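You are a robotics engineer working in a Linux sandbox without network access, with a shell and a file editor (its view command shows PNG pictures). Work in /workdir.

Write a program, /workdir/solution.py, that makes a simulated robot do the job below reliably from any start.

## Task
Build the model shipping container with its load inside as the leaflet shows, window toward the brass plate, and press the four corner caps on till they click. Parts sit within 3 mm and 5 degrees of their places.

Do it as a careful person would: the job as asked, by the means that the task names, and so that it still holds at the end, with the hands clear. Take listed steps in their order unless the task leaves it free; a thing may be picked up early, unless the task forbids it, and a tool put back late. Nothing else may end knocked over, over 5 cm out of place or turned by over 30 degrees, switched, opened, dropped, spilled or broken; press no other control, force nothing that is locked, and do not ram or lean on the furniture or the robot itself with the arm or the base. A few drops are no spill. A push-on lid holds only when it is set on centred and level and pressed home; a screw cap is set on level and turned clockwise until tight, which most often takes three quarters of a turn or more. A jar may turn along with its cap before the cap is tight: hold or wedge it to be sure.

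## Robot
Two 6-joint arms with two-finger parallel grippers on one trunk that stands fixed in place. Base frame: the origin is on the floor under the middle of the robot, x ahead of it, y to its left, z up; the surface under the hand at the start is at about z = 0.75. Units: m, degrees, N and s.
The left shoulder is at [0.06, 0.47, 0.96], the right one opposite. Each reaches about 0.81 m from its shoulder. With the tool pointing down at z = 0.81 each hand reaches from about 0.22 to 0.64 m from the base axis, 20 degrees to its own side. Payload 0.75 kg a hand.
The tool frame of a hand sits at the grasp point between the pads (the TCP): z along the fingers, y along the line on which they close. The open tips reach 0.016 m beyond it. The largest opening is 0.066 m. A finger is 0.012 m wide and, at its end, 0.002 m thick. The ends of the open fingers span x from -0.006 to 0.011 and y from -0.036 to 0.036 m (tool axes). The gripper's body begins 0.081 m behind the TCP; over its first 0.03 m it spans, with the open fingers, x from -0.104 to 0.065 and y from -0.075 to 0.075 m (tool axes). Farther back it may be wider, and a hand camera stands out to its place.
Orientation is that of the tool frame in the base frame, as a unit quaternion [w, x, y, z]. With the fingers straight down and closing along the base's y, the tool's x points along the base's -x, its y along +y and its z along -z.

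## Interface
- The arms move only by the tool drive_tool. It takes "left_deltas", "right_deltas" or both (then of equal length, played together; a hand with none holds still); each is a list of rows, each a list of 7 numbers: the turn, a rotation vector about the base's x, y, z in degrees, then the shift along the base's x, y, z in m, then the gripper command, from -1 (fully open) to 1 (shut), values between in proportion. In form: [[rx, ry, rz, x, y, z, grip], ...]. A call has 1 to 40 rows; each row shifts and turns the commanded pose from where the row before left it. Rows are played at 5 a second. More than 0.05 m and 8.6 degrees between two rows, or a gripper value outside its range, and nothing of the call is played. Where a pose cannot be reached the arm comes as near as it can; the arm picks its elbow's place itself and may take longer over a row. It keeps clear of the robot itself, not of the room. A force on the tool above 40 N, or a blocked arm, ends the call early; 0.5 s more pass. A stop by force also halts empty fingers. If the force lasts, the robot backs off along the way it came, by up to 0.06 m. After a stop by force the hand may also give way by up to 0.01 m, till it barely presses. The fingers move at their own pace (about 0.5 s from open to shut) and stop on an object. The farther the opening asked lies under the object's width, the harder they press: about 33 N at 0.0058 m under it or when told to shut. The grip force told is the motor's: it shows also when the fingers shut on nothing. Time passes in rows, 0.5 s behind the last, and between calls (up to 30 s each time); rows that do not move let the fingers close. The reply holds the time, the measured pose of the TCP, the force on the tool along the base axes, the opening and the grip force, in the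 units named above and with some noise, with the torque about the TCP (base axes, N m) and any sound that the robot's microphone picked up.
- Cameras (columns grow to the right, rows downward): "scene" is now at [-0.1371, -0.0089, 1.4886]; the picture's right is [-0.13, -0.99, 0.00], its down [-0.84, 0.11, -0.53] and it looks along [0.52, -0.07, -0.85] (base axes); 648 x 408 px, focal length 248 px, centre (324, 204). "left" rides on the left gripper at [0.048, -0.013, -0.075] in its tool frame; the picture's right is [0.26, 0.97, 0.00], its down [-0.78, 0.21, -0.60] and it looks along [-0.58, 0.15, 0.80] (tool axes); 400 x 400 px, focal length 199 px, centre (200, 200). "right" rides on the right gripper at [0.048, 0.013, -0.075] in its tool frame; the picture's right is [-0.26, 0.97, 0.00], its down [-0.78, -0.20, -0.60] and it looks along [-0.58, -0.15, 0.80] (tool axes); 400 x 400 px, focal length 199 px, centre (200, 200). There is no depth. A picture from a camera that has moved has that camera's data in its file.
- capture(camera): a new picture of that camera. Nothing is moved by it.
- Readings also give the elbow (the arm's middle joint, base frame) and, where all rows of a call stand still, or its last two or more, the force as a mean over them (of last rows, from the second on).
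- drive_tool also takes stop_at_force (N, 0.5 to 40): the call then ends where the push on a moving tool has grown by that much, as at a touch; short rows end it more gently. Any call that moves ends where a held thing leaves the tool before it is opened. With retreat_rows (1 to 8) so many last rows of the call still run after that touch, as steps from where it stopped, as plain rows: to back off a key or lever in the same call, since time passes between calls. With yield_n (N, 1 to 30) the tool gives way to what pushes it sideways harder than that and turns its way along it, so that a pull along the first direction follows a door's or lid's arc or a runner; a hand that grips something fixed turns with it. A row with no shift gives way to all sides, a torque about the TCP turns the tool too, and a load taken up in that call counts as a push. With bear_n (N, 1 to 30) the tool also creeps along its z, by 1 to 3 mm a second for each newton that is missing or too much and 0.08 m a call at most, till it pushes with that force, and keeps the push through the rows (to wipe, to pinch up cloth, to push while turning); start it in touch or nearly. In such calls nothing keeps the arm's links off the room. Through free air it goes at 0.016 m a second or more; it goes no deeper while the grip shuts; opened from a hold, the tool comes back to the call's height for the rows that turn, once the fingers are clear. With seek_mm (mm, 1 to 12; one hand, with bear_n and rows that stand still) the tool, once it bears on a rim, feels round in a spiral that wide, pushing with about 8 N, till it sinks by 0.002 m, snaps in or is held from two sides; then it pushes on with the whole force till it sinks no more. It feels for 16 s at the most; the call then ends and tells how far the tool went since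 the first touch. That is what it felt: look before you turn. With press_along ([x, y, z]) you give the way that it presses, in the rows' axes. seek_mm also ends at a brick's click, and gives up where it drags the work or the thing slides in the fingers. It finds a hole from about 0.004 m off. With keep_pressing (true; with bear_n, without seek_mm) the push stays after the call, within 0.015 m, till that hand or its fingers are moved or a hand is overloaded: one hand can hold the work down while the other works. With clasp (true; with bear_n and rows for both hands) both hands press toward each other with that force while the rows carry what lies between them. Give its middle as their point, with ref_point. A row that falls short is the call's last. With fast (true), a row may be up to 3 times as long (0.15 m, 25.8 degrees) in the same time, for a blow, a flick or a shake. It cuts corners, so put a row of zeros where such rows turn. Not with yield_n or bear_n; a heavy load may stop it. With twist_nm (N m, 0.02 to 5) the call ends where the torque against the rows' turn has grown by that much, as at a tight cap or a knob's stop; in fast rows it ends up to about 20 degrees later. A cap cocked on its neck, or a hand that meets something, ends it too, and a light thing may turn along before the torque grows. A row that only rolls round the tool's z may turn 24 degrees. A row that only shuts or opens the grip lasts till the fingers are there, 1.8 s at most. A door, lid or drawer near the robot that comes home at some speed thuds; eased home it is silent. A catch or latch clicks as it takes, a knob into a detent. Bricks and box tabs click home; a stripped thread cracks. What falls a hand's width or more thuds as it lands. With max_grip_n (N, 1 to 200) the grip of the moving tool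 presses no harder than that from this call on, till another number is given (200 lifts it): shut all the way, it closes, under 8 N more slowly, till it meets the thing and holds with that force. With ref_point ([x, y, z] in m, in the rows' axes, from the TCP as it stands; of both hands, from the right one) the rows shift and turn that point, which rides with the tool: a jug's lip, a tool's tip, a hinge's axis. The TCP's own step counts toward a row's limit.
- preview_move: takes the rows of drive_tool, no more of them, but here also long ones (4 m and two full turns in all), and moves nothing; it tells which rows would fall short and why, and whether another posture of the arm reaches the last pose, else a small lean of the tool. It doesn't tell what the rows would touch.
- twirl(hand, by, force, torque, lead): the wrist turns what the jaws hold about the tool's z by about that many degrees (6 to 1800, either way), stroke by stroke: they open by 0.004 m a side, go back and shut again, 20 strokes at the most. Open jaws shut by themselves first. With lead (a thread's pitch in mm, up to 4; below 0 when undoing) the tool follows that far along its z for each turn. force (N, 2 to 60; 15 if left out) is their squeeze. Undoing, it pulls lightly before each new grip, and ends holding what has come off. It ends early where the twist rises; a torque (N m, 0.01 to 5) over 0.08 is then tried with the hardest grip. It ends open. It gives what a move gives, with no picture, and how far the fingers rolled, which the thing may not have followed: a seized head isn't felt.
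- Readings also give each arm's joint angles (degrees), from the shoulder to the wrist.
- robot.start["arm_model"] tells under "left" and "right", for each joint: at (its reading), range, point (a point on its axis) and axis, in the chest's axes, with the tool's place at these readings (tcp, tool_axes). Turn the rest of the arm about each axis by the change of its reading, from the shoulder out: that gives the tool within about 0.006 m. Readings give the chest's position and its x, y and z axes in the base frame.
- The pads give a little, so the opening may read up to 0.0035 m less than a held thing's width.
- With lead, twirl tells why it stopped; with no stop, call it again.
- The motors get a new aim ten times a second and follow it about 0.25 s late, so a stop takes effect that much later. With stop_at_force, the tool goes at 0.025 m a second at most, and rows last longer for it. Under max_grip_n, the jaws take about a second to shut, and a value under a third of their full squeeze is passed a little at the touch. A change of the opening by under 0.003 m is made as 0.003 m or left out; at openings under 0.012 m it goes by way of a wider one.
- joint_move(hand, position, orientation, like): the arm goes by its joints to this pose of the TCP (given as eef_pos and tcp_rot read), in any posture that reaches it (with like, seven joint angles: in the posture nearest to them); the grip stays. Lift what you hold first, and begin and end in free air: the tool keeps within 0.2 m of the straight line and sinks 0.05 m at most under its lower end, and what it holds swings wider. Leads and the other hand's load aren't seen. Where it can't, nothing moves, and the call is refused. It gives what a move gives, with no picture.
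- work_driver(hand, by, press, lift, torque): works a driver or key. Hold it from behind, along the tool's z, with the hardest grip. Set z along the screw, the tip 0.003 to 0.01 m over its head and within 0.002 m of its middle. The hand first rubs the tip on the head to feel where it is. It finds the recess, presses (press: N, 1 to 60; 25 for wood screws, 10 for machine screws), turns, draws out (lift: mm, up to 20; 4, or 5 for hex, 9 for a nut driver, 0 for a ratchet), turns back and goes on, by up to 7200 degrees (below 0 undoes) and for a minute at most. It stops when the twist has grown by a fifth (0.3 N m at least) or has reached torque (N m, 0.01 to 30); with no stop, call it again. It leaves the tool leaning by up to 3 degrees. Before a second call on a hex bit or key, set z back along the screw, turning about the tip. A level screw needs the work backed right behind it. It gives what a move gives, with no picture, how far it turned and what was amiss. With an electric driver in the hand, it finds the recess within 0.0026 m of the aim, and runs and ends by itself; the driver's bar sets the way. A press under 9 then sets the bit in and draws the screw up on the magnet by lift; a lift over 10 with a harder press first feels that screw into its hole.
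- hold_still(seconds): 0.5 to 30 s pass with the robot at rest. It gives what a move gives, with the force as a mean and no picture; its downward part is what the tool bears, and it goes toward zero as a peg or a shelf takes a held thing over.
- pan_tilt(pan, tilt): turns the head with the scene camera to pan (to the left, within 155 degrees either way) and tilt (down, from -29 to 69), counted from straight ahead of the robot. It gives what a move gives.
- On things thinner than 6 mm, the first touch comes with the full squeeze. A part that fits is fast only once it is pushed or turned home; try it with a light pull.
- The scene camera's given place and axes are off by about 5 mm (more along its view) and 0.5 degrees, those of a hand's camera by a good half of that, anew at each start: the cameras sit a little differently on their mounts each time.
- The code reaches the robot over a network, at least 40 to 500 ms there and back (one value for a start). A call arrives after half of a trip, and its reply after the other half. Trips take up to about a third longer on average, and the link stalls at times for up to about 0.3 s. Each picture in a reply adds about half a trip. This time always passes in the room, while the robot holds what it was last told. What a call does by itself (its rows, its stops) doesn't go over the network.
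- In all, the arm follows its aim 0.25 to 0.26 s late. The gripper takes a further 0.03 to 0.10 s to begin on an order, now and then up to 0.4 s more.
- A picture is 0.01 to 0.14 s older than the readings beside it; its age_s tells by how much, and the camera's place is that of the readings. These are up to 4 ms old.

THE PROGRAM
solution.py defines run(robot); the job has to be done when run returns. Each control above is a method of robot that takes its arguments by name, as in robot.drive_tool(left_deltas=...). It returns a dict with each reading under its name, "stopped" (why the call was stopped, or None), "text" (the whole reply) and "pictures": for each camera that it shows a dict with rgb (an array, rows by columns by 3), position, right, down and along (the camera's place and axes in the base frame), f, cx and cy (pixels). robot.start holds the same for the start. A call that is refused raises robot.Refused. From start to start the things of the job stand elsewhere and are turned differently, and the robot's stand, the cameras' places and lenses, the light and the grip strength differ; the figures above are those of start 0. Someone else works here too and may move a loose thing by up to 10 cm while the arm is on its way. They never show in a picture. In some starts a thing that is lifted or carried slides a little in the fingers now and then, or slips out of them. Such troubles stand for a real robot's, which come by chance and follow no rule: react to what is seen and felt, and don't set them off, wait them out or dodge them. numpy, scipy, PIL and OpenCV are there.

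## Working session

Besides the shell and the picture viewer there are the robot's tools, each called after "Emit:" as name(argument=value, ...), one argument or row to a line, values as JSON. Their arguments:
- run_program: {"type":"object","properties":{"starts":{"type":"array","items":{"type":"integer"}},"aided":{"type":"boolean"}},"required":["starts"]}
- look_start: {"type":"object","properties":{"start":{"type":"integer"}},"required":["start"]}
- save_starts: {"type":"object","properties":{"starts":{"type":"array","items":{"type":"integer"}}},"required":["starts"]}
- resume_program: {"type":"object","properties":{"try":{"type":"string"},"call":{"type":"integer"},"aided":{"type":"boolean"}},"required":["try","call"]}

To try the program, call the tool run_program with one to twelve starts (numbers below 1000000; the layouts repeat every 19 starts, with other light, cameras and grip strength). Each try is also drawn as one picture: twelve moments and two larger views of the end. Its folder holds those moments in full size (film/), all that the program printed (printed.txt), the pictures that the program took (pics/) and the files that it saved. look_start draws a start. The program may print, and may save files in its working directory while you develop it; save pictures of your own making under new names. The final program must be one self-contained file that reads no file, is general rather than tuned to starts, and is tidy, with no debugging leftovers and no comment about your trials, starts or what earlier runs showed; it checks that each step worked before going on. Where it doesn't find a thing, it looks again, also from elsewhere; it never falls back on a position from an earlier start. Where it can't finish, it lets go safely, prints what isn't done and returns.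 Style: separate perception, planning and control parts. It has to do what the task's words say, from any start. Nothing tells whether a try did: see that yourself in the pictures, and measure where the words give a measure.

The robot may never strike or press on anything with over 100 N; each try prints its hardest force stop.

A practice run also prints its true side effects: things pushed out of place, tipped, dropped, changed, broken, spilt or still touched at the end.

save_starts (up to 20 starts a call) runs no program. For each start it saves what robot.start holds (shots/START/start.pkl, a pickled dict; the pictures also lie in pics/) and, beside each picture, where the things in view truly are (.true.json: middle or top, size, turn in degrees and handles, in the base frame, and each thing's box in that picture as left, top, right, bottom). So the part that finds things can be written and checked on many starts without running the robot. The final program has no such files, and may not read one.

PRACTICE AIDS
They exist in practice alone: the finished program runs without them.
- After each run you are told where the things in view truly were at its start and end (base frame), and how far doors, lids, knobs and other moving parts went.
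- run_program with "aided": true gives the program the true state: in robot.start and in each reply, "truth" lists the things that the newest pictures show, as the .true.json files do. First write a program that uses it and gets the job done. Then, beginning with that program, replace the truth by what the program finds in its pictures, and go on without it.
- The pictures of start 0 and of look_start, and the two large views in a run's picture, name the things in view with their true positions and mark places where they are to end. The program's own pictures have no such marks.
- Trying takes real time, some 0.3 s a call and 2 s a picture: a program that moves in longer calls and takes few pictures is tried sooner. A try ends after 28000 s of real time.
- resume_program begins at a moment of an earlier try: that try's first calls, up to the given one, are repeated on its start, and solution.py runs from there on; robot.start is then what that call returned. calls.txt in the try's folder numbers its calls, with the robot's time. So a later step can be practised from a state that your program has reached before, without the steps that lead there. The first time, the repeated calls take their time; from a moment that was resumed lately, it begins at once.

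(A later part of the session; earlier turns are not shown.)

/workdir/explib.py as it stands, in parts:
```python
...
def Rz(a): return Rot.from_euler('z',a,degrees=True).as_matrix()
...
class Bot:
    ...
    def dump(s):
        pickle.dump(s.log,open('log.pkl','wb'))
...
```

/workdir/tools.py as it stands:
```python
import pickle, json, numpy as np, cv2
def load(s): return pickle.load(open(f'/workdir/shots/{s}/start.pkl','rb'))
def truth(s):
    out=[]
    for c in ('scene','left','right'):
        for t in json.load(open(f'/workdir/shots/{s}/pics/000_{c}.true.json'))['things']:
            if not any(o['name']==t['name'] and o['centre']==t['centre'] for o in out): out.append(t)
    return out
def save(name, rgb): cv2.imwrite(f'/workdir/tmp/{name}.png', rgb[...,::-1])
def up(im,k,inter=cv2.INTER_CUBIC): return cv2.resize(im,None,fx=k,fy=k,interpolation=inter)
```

View /workdir/tmp/a.png

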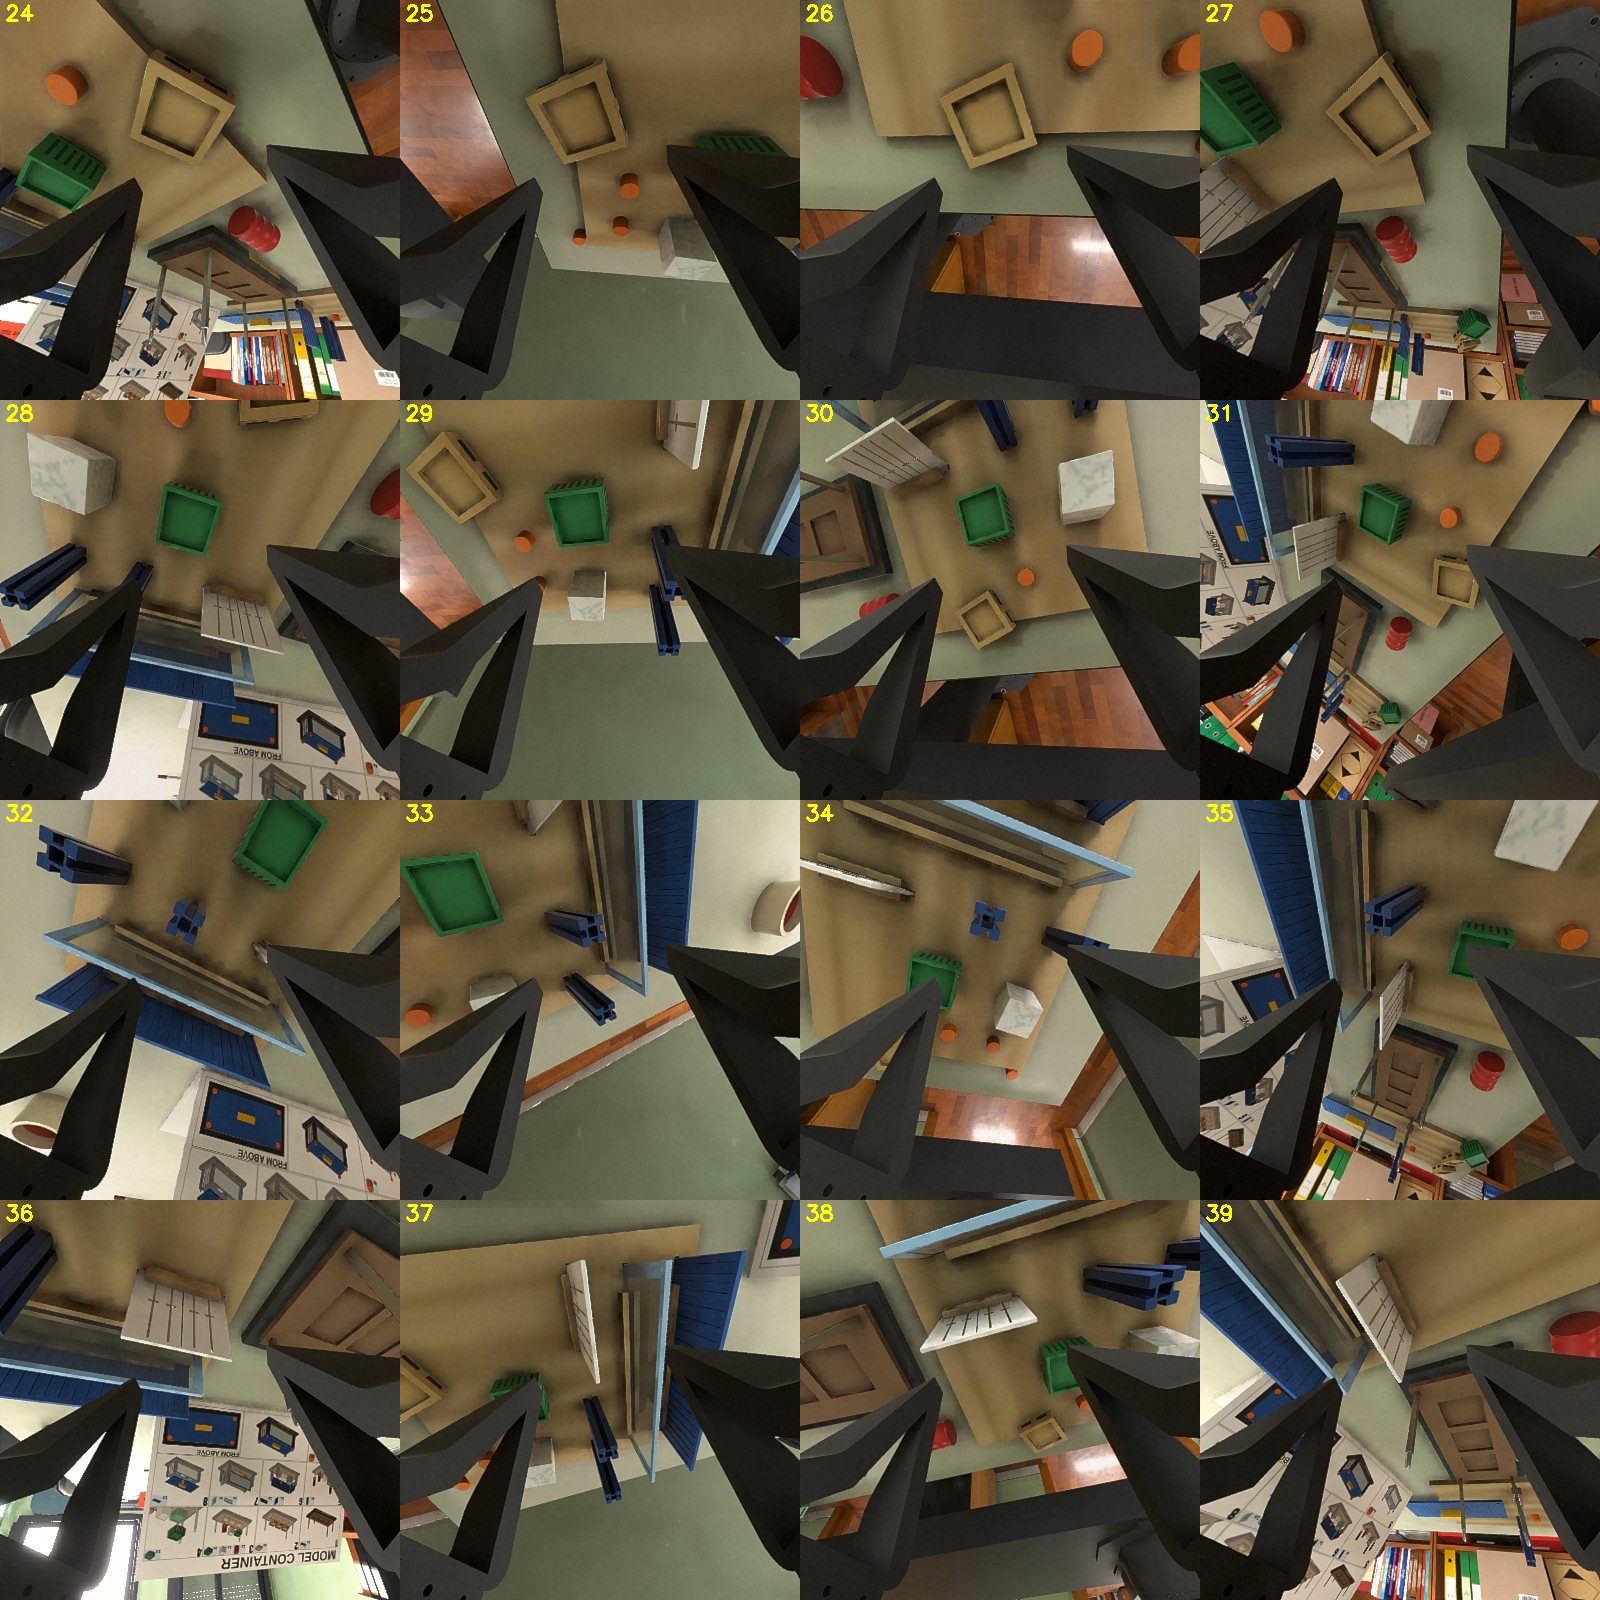

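```bash
cd /workdir; cat >> tools.py <<'E'
def caps(run):
    L=pickle.load(open(f'/workdir/runs/{run}/log.pkl','rb'))
    return [dict(r['pictures'][t[1]],cam=t[1],tag=r.get('tag'),state=r['state']) for t,r in L if t[0]=='cap' and t[1]!='scene']
def gam(im,g=.6): return (255*(im/255.)**g).astype(np.uint8)
def grid(ims,nc):
    ims=list(ims)
    while len(ims)%nc: ims.append(ims[0]*0)
    return np.vstack([np.hstack(ims[i:i+nc]) for i in range(0,len(ims),nc)])
def crop(im,x,y,r,size=400):
    M=np.array([[size/2/r,0,size/2-(x+.5)*size/2/r-.5+size/4/r],[0,size/2/r,size/2-(y+.5)*size/2/r-.5+size/4/r]])
    return cv2.warpAffine(im,M,(size,size),flags=cv2.INTER_CUBIC)
E
python3 -c "
from tools import *
C=caps('005_start13')
g=lambda i,x,y,r: crop(gam(C[i]['rgb']),x,y,r)
save('a',grid([g(32,80,55,55),g(34,188,120,25),g(38,340,85,55),g(35,190,110,35),g(39,205,235,50),g(24,190,290,80),g(24,182,108,60),g(24,65,170,50),g(36,180,110,70),g(37,220,130,90),g(26,290,50,40),g(27,230,300,90)],4))
save('b',grid([C[i]['rgb'] for i in (44,45,46,47,80,81,82,83,84,85,88,89,90,92,93,94)],4))
"
```

```text
(no output)
```

View /workdir/tmp/a.png

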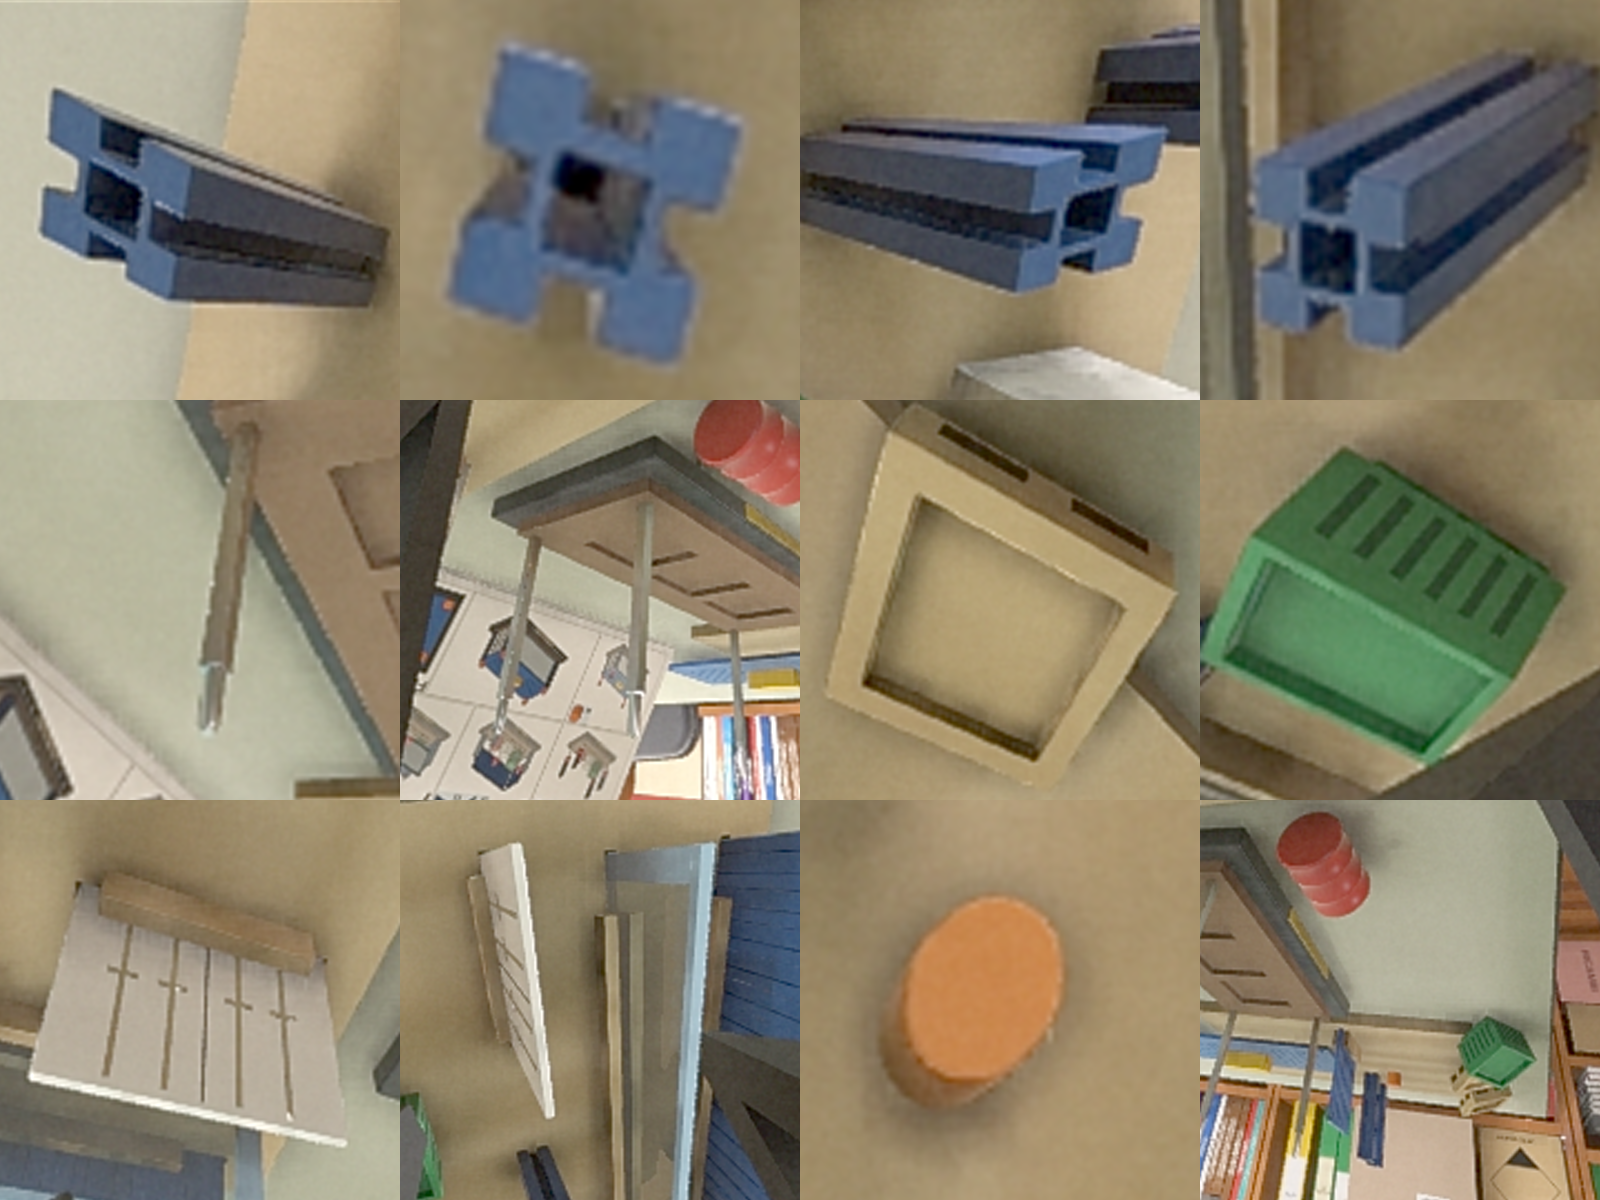

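View /workdir/tmp/b.png

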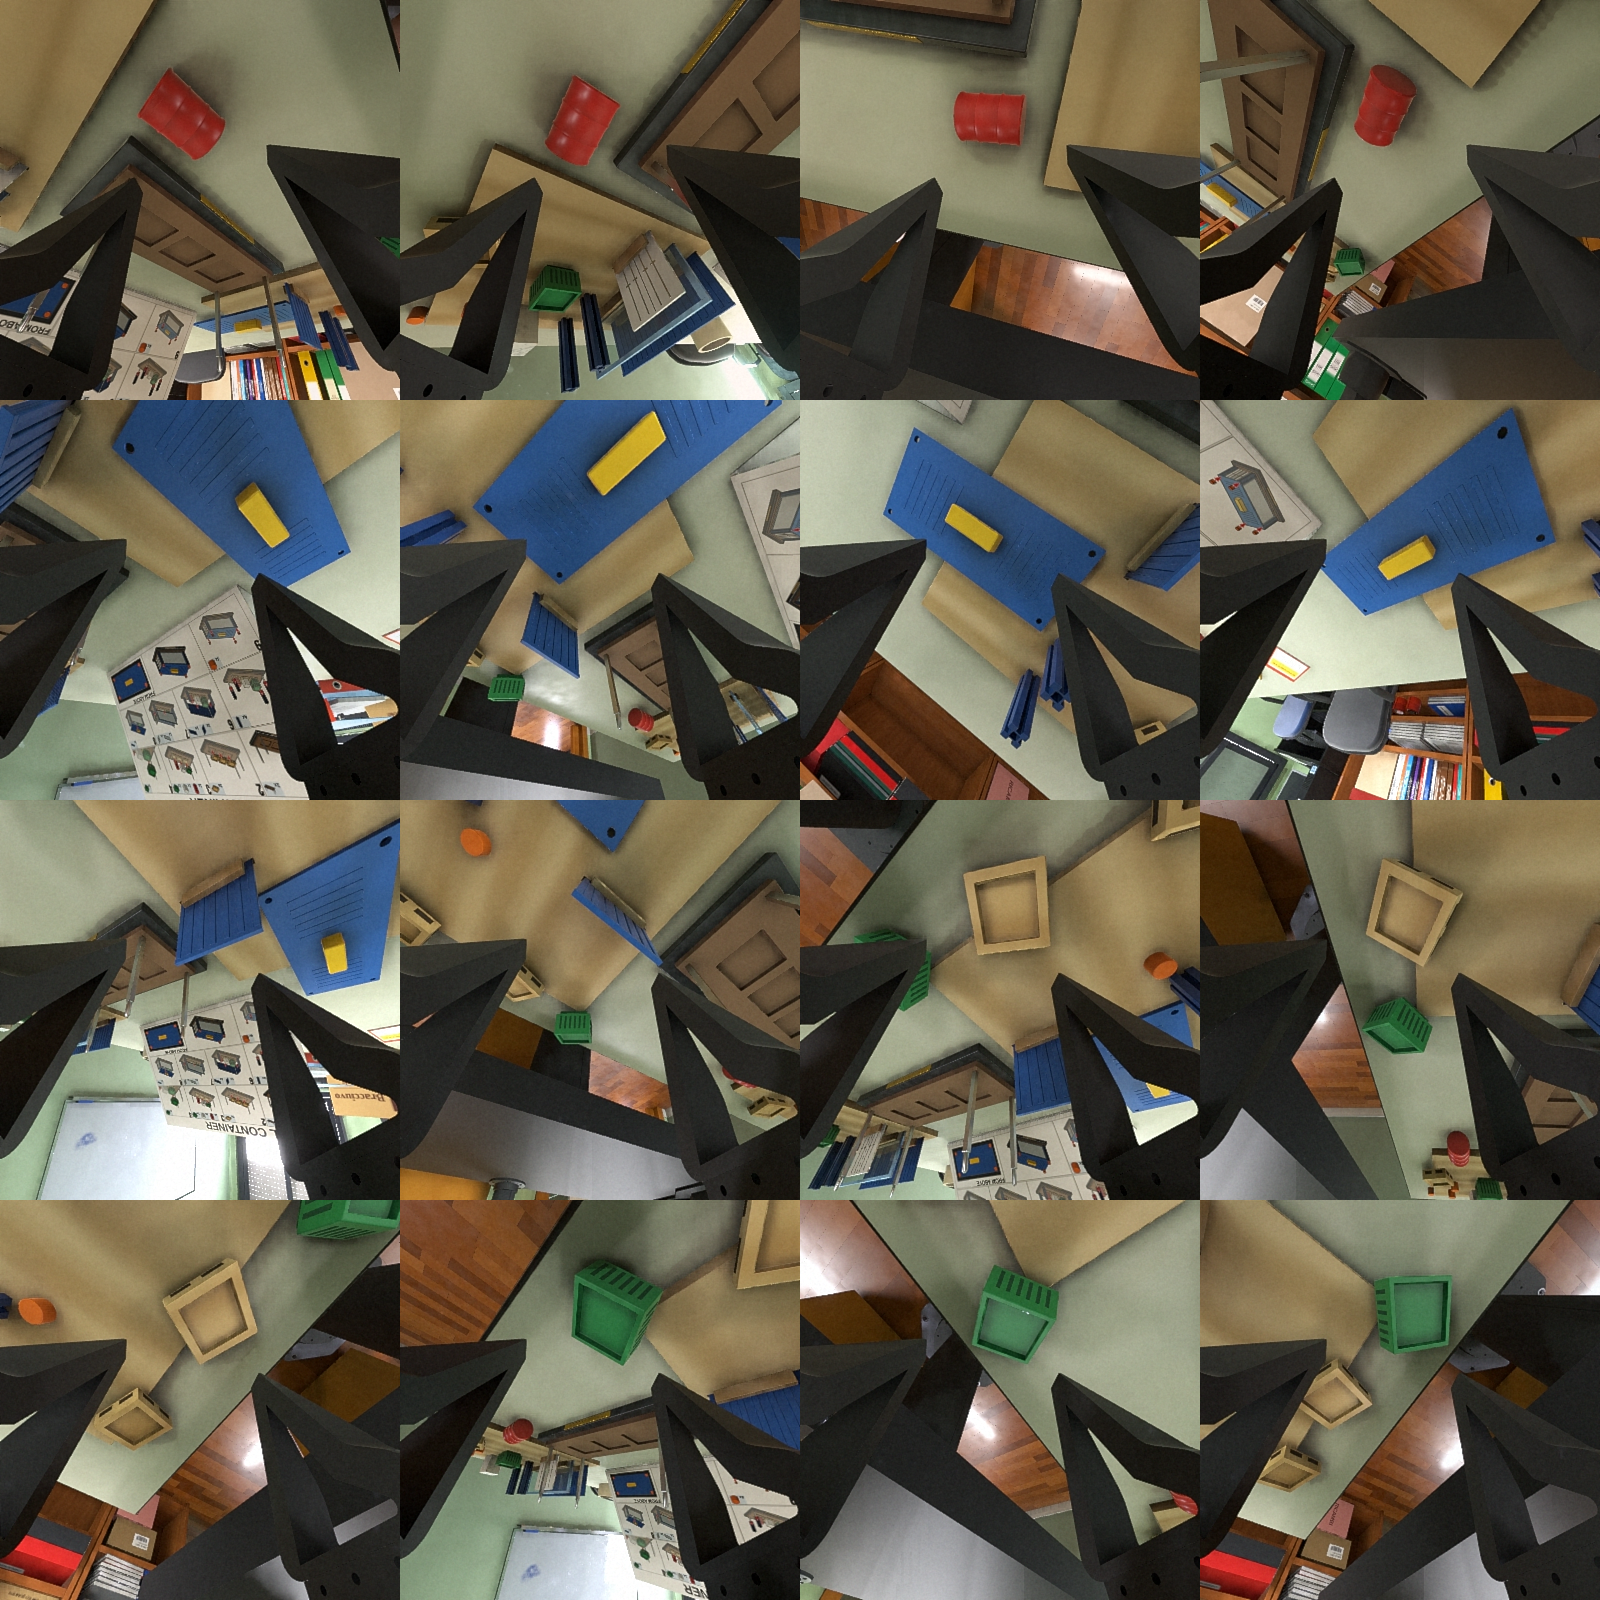

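```bash
cd /workdir; cat > fit0.py <<'E'
import numpy as np, cv2
from scipy.spatial.transform import Rotation as Rot
def rv(v): return cv2.Rodrigues(np.asarray(v,float))[0]
def box(hx,hy,z0,z1,x=0,y=0,m=1): return (x-hx,x+hx,y-hy,y+hy,z0,z1,m)
def edges_of(boxes):
    "boxes applied in order; material 0 cuts. returns grid coords, and edges as index tuples; solids as index boxes"
    B=np.array(boxes,float)
    G=[np.unique(np.round(B[:,2*a:2*a+2],7)) for a in range(3)]
    V=np.zeros([len(g)+1 for g in G],int)
    for b in B:
        ix=[np.searchsorted(G[a],np.round(b[2*a:2*a+2],7))+1 for a in range(3)]
        V[ix[0][0]:ix[0][1],ix[1][0]:ix[1][1],ix[2][0]:ix[2][1]]=b[6]
    E=[]
    for a in range(3):
        u,v=(a+1)%3,(a+2)%3
        W=V.transpose(a,u,v)
        for i in range(len(G[u])):
            for j in range(len(G[v])):
                run=None
                for k in range(1,len(G[a])+1):
                    c=W[k,i:i+2,j:j+2]; n=(c>0).sum()
                    e=n in(1,3) or (n==2 and len(set(c[c>0]))==2)
                    key=tuple(c.ravel()) if e else None
                    if run and run[0]!=key:
                        p=np.zeros((2,3)); p[:,u]=G[u][i]; p[:,v]=G[v][j]; p[:,a]=G[a][run[1]-1],G[a][k-1]; E.append(p); run=None
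                    if key and not run: run=(key,k)
    S=[]; O=V>0
    for i,j,k in np.argwhere(O):
        if not O[i,j,k]: continue
        hi=[i+1,j+1,k+1]
        for a in (2,1,0):
            while True:
                t=list(hi); t[a]+=1
                if not O[i:t[0],j:t[1],k:t[2]].all(): break
                hi=t
        O[i:hi[0],j:hi[1],k:hi[2]]=False
        S.append([[G[0][i-1],G[1][j-1],G[2][k-1]],[G[0][hi[0]-1],G[1][hi[1]-1],G[2][hi[2]-1]]])
    return np.array(E),np.array(S)
def sample(E,step,counts=None):
    if counts is None: counts=np.maximum(1,(np.linalg.norm(E[:,1]-E[:,0],axis=1)/step).astype(int))
    P=[];D=[];I=[]
    for i,(e,n) in enumerate(zip(E,counts)):
        t=(np.arange(n)+.5)/n; P.append(e[0]+t[:,None]*(e[1]-e[0])); d=e[1]-e[0]; D.append(np.tile(d/np.linalg.norm(d),(n,1))); I.append(np.full(n,i))
    return np.vstack(P),np.vstack(D),np.concatenate(I),counts
def hidden(eye,P,S,eps=2e-4):
    d=P-eye; d[np.abs(d)<1e-12]=1e-12
    t0=(S[None,:,0]-eye)/d[:,None]; t1=(S[None,:,1]-eye)/d[:,None]
    a=np.minimum(t0,t1).max(2); b=np.minimum(np.maximum(t0,t1).min(2),1)
    return ((b-np.maximum(a,0))*np.linalg.norm(d,axis=1)[:,None]>eps*.1).any(1)
FM={}
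def finger_mask(cam):
    m=np.zeros((400,400),np.uint8)
    cv2.fillPoly(m,[np.array([[0,245],[135,173],[148,190],[110,385],[95,400],[0,400]]),np.array([[263,140],[400,150],[400,385],[365,360],[263,165]])],1)
    return m if cam=='right' else m[:,::-1].copy()
class View:
    def __init__(s,c):
        s.c=c; s.im=cv2.GaussianBlur(np.sqrt(c['rgb'].astype(np.float32)/255),(0,0),.5); s.f=c['f']; s.k=np.array([c['cx'],c['cy']])-.5
        R=np.array([c['right'],c['down'],c['along']]).T; s.R0=Rot.from_matrix(R).as_matrix(); s.p0=np.array(c['position'],float)
        s.R=s.R0.copy(); s.p=s.p0.copy(); s.mask=finger_mask(c['cam']) if c['cam']!='scene' else np.zeros(c['rgb'].shape[:2],np.uint8)
    def proj(s,W):
        X=(W-s.p)@s.R; return s.f*X[:,:2]/np.maximum(X[:,2:],1e-3)+s.k,X[:,2]
    def points(s,P,D,S,R,p):
        W=P@R.T+p; u,z=s.proj(W); u2,_=s.proj(W+1e-4*D@R.T); t=u2-u; L=np.linalg.norm(t,axis=1); t/=L[:,None]+1e-12
        h,w=s.mask.shape
        ok=(z>.02)&(u>3).all(1)&(u[:,0]<w-4)&(u[:,1]<h-4)&(L>.25*1e-4*s.f/z)
        i=np.flatnonzero(ok); i=i[s.mask[u[i,1].astype(int),u[i,0].astype(int)]==0]
        i=i[~hidden((s.p-p)@R,P[i],S)]
        return i,u[i],np.c_[-t[i,1],t[i,0]]
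    def profile(s,u,n,r,st=.5):
        k=np.arange(-r-st,r+st*1.5,st); t=np.c_[n[:,1],-n[:,0]]; acc=0
        for o in (-1,0,1):
            q=((u+o*t)[:,None]+k[None,:,None]*n[:,None]).astype(np.float32)
            acc=acc+cv2.remap(s.im,q[...,0],q[...,1],cv2.INTER_CUBIC,borderMode=cv2.BORDER_REPLICATE)/3
        return k[1:-1],np.linalg.norm(acc[:,2:]-acc[:,:-2],axis=2)/(2*st)
    def match(s,u,n,r):
        k,g=s.profile(u,n,r+1)
        pk=(g[:,1:-1]>=g[:,:-2])&(g[:,1:-1]>g[:,2:])
        sc=np.where(pk,np.minimum(g[:,1:-1],.08)*np.exp(-.5*(k[1:-1]/(r*.6))**2),0); j=sc.argmax(1)+1; a=np.arange(len(u))
        y0,y1,y2=g[a,j-1],g[a,j],g[a,j+1]
        off=k[j]+.5*np.clip(.5*(y0-y2)/np.minimum(y0-2*y1+y2,-1e-9),-.5,.5)
        return off,np.where(sc.max(1)>0,np.clip((y1-.012)/.03,0,1),0)
    def field(s):
        gx=cv2.Sobel(s.im,-1,1,0)/8; gy=cv2.Sobel(s.im,-1,0,1)/8
        a=(gx*gx-gy*gy).sum(2); b=2*(gx*gy).sum(2); m=np.sqrt(np.hypot(a,b)); w=np.clip(m/.04,0,1)/(m*m+1e-9)
        return a*w*(s.mask==0),b*w*(s.mask==0)
    def coarse(s,P,D,S,R,p,rng=30):
        A,B=[cv2.GaussianBlur(x,(0,0),1.5) for x in s.field()]; A=np.pad(A,rng); B=np.pad(B,rng); best=(-9,)
        R0=s.R
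        for roll in np.radians(np.arange(-6,6.1,1.5)):
            s.R=R0@rv([0,0,roll]); i,u,n=s.points(P,D,S,R,p)
            if len(i)<10: continue
            u=np.round(u).astype(int); sc=0
            for (x,y),(a,b) in zip(u,n): sc=sc+A[y:y+2*rng+1,x:x+2*rng+1]*(a*a-b*b)+B[y:y+2*rng+1,x:x+2*rng+1]*(2*a*b)
            y,x=np.unravel_index(sc.argmax(),sc.shape)
            if sc.max()/len(i)>best[0]: best=(sc.max()/len(i),s.R@rv([(y-rng)/s.f,-(x-rng)/s.f,0]))
        s.R=best[1] if len(best)>1 else R0
    def refine(s,P,D,S,R,p,rs=(10,8,6,5,4,3,3,2,2,2)):
        for r in rs:
            i,u,n=s.points(P,D,S,R,p)
            if len(i)<15: return 0,0,0
            off,w=s.match(u,n,r); W=P[i]@R.T+p; X=(W-s.p)@s.R
            g=np.c_[n,-(n*X[:,:2]).sum(1)/X[:,2]]*s.f/X[:,2:]
            J=np.c_[np.cross(g,X),-g]; w2=w/(1+(off/(r*.25))**2)
            dx=np.linalg.solve(J.T@(J*w2[:,None])+np.diag([300]*3+[3e4]*3)*r/2,J.T@(w2*off))
            s.p=s.p+s.R@dx[3:]; s.R=s.R@rv(dx[:3])
        return len(i),(w*(abs(off)<.7)).mean(),np.median(abs(off[w>.5]))
    def draw(s,items,k=3):
        im=cv2.resize((255*(s.c['rgb']/255)**.7).astype(np.uint8),None,fx=k,fy=k,interpolation=cv2.INTER_CUBIC)
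        for it in items:
            i,u,n=s.points(*it)
            for x,y in (u+.5)*k-.5: cv2.circle(im,(int(x*16+.5),int(y*16+.5)),12,(255,0,255),-1,cv2.LINE_AA,4)
        return im
def plinth(g):
    b=[box(g['bx'],g['by'],0,g['bz']),box(g['fx'],g['fy'],g['bz'],g['fz'],m=2)]
    for x in (-1,0,1): b.append(box(g['ph'],g['ph'],g['pz'],g['fz'],x*g['pp'],g['py'],0))
    for x in (-1,1):
        for y in (-1,1): b+=[box(g['rh'],g['rh'],g['fz'],g['rz'],x*g['rx'],y*g['ry'],3)]
    return b
E
cat > a1.py <<'E'
from fit0 import *; from tools import *; from explib import Rz
C=caps('005_start13')
g=dict(bx=.135,by=.066,bz=.014,fx=.122,fy=.052,fz=.022,ph=.026,pp=.064,pz=.017,py=0,rx=.113,ry=.043,rh=.0025,rz=.106)
E,S=edges_of(plinth(g)); P,D,I,cn=sample(E,.004)
R=Rz(-93);p=np.array([.492,-.058,.75])
ims=[]
for k in list(range(0,6))+list(range(56,62)):
    v=View(C[k]); v.coarse(P,D,S,R,p); print(k,v.refine(P,D,S,R,p),np.round((v.p-v.p0)*1000,1),np.round(Rot.from_matrix(v.R@v.R0.T).as_rotvec(degrees=True),1))
    ims.append(v.draw([(P,D,S,R,p)],2)[:600])
save('a',grid(ims[:3]+ims[6:9],2))
E
python3 a1.py
```

```text
0 (981, np.float32(0.66260993), np.float64(0.42541229724884033)) [-14.    3.4  -2.8] [-2.1 -4.2  4.8]
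1 (507, np.float32(0.8170728), np.float64(0.34788280725479126)) [-6.8 11.3 -4.4] [-3.5 -2.5  3.7]
2 (789, np.float32(0.75779396), np.float64(0.30947669595479965)) [-5.8  2.2 -5.7] [-2.5 -2.8  4.4]
3 (976, np.float32(0.8444978), np.float64(0.23411357402801514)) [-8.3  5.3 -7. ] [-3.8 -3.5  5.1]
4 (974, np.float32(0.8671673), np.float64(0.24093495309352875)) [-4.5  4.1 -4.2] [-3.  -3.6  5.3]
5 (998, np.float32(0.66560584), np.float64(0.4688493460416794)) [-2.7  1.5 -3.6] [-2.6 -3.   4.4]
56 (863, np.float32(0.76726484), np.float64(0.38723308593034744)) [-5.6 -6.   0.7] [ 1.6 -0.6 -2. ]
57 (823, np.float32(0.8232282), np.float64(0.36068155616521835)) [-5.7 -7.7  0.6] [ 1.7 -1.1 -2.5]
58 (867, np.float32(0.7102432), np.float64(0.45831067487597466)) [-9.7 -7.6  1.4] [ 1.8 -1.9 -2.7]
59 (683, np.float32(0.7744279), np.float64(0.3578427955508232)) [ 3.6 -3.9  1.7] [ 0.7 -1.5 -2.6]
60 (751, np.float32(0.8962346), np.float64(0.2730567455291748)) [-10.3  -1.4  -4.6] [ 1.9 -2.2 -2.4]
61 (868, np.float32(0.7996957), np.float64(0.30255217105150223)) [ 2.5 -4.9  2.5] [ 0.8 -1.8 -2.8]
```

View /workdir/tmp/a.png

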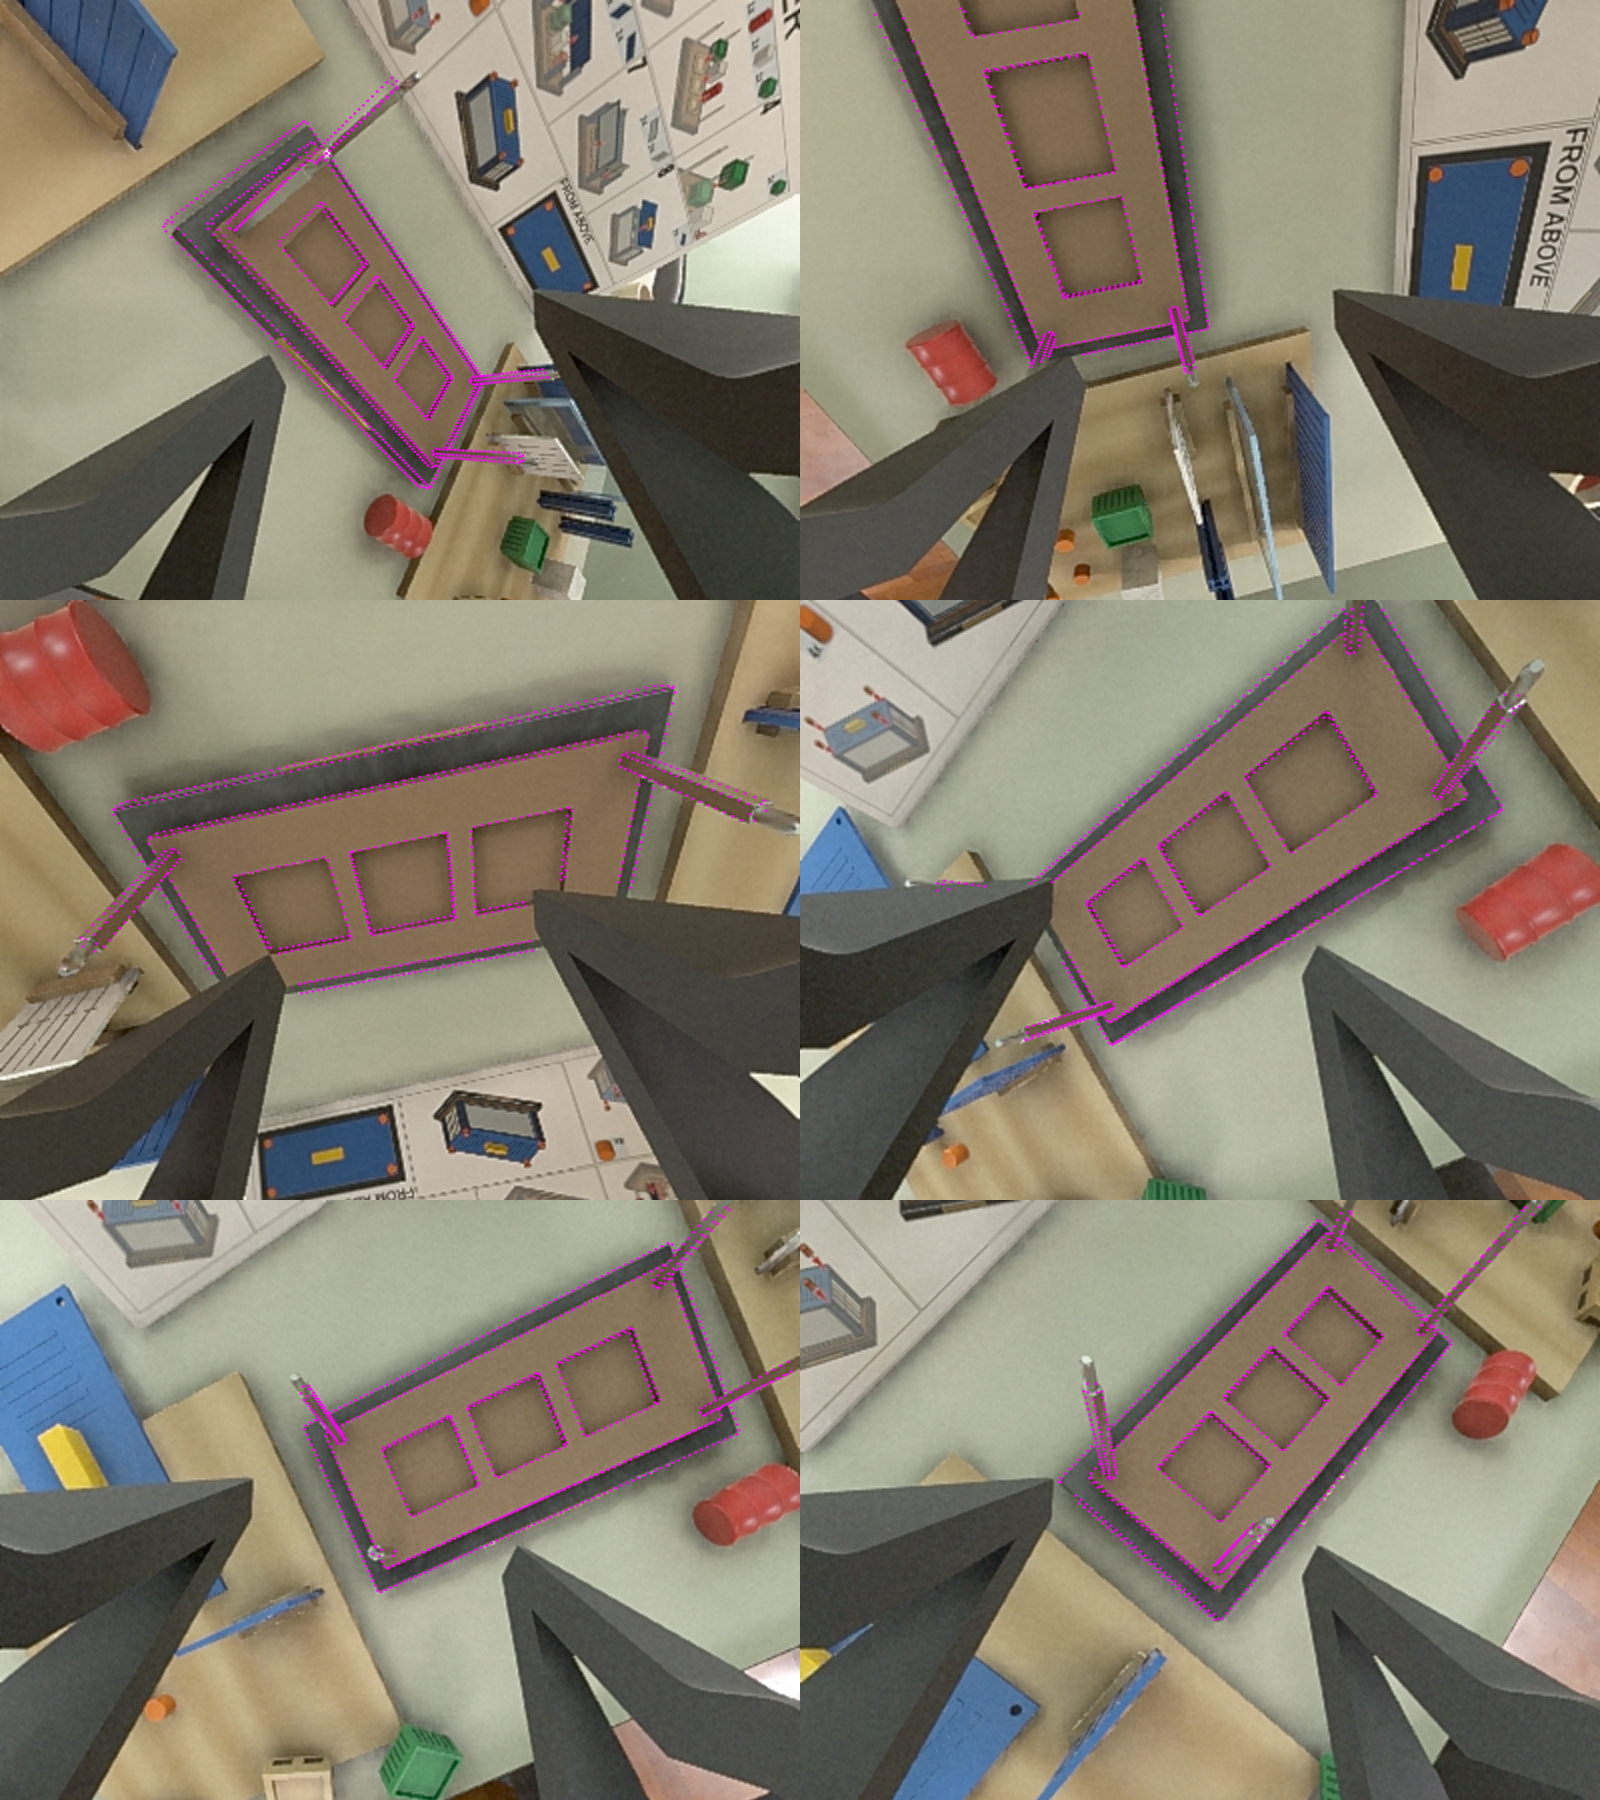

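```bash
cd /workdir; cat > a2.py <<'E'
from fit0 import *; from tools import *; from explib import Rz
import sys
C=caps('005_start13')
g=dict(bx=.135,by=.066,bz=.012,fx=.1221,fy=.0521,fz=.020,ph=.026,pp=.064,pz=.016,py=0,rx=.113,ry=.043,rh=.0025,rz=.106)
R=Rz(-93);p=np.array([.492,-.058,.75])
idx=list(range(24))+list(range(56,80))+[30,35,38,39,44,45,47,84]
V=[View(C[k]) for k in idx]
gm=float(sys.argv[1])
E,S=edges_of(plinth(g)); P,D,I,cn=sample(E,.003)
for v in V:
    v.im=cv2.GaussianBlur((v.c['rgb'].astype(np.float32)/255)**gm,(0,0),.5)*.5/gm**.5*1.4
    if v.c['cam']=='right': v.R=rv(np.radians([-2.8,-3.2,4.6]))@v.R; v.p=v.p+[-.006,.004,-.004]
    else: v.R=rv(np.radians([1.4,-1.5,-2.5]))@v.R; v.p=v.p+[-.005,-.005,0]
    v.coarse(P,D,S,R,p,12); v.q=v.refine(P,D,S,R,p)
keep=[i for i,v in enumerate(V) if v.q[1]>.55]; print(len(keep),len(V)); V=[V[i] for i in keep]; idx=[idx[i] for i in keep]
keys=[k for k in g if k not in('bx',)]
for it in range(8):
    E,S=edges_of(plinth(g)); P,D,I,cn=sample(E,.003)
    dP=np.array([(sample(edges_of(plinth({**g,k:g[k]+1e-5}))[0],0,cn)[0]-P)/1e-5 for k in keys])
    n=len(keys)+4; H=np.zeros((n,n)); b=np.zeros(n); qs=[]
    for v in V:
        v.q=v.refine(P,D,S,R,p,(2,2)); qs.append(v.q)
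        i,u,nn=v.points(P,D,S,R,p); off,w=v.match(u,nn,2); w=w/(1+(off/.4)**2)
        X=(P[i]@R.T+p-v.p)@v.R; gg=np.c_[nn,-(nn*X[:,:2]).sum(1)/X[:,2]]*v.f/X[:,2:]
        Jc=np.c_[np.cross(gg,X),-gg]; uu=u-v.k
        Jg=np.c_[np.einsum('kij,ij->ik',dP[:,i],gg@v.R.T@R),nn,(nn*uu).sum(1),(nn*uu).sum(1)*(uu**2).sum(1)/v.f**2]
        A=Jc.T@(Jc*w[:,None]); B=Jc.T@(Jg*w[:,None]); K=np.linalg.solve(A,B)
        H+=Jg.T@(Jg*w[:,None])-B.T@K; b+=Jg.T@(w*off)-K.T@(Jc.T@(w*off))
    full=np.linalg.solve(H,b); dx=np.linalg.solve(H[:-4,:-4],b[:-4])
    for k,d in zip(keys,dx): g[k]+=d
    if it>5: print({k:round(float(x)*1000,2) for k,x in g.items()},np.round(full[-4:],4),np.mean(qs,0))
pickle.dump([(k,v.c['cam'],v.R0,v.p0,v.R,v.p,v.c['state'],v.q) for k,v in zip(idx,V)],open('tmp/poses.pkl','wb'))
E
export OMP_NUM_THREADS=1; time (python3 a2.py 0.5 & python3 a2.py 1.0; wait)
```

```text
56 56
{'bx': 135.0, 'by': 65.36, 'bz': 13.3, 'fx': 122.35, 'fy': 52.21, 'fz': 22.32, 'ph': 25.87, 'pp': 64.32, 'pz': 17.63, 'py': -0.01, 'rx': 113.57, 'ry': 43.22, 'rh': 2.85, 'rz': 107.67} [-0.1569 -0.0653  0.0003  0.0005] [1.05901786e+03 8.91090631e-01 1.73011681e-01]
{'bx': 135.0, 'by': 65.35, 'bz': 13.32, 'fx': 122.35, 'fy': 52.21, 'fz': 22.33, 'ph': 25.87, 'pp': 64.32, 'pz': 17.64, 'py': -0.02, 'rx': 113.58, 'ry': 43.23, 'rh': 2.85, 'rz': 107.67} [-0.1595 -0.0589  0.0004  0.0005] [1.05900000e+03 8.91257357e-01 1.73590749e-01]
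56 56
{'bx': 135.0, 'by': 65.58, 'bz': 12.58, 'fx': 122.17, 'fy': 52.08, 'fz': 22.01, 'ph': 25.88, 'pp': 64.23, 'pz': 17.2, 'py': 0.0, 'rx': 113.44, 'ry': 43.17, 'rh': 2.86, 'rz': 107.18} [-0.1069 -0.1025 -0.0002  0.0005] [1.05335714e+03 8.59668503e-01 1.57996191e-01]
{'bx': 135.0, 'by': 65.58, 'bz': 12.54, 'fx': 122.16, 'fy': 52.07, 'fz': 22.0, 'ph': 25.88, 'pp': 64.23, 'pz': 17.19, 'py': 0.0, 'rx': 113.43, 'ry': 43.17, 'rh': 2.86, 'rz': 107.14} [-0.1059 -0.1098 -0.0002  0.0005] [1.05292857e+03 8.59693568e-01 1.57922139e-01]
real	0m15.376s
user	0m29.728s
sys	0m0.611s
```

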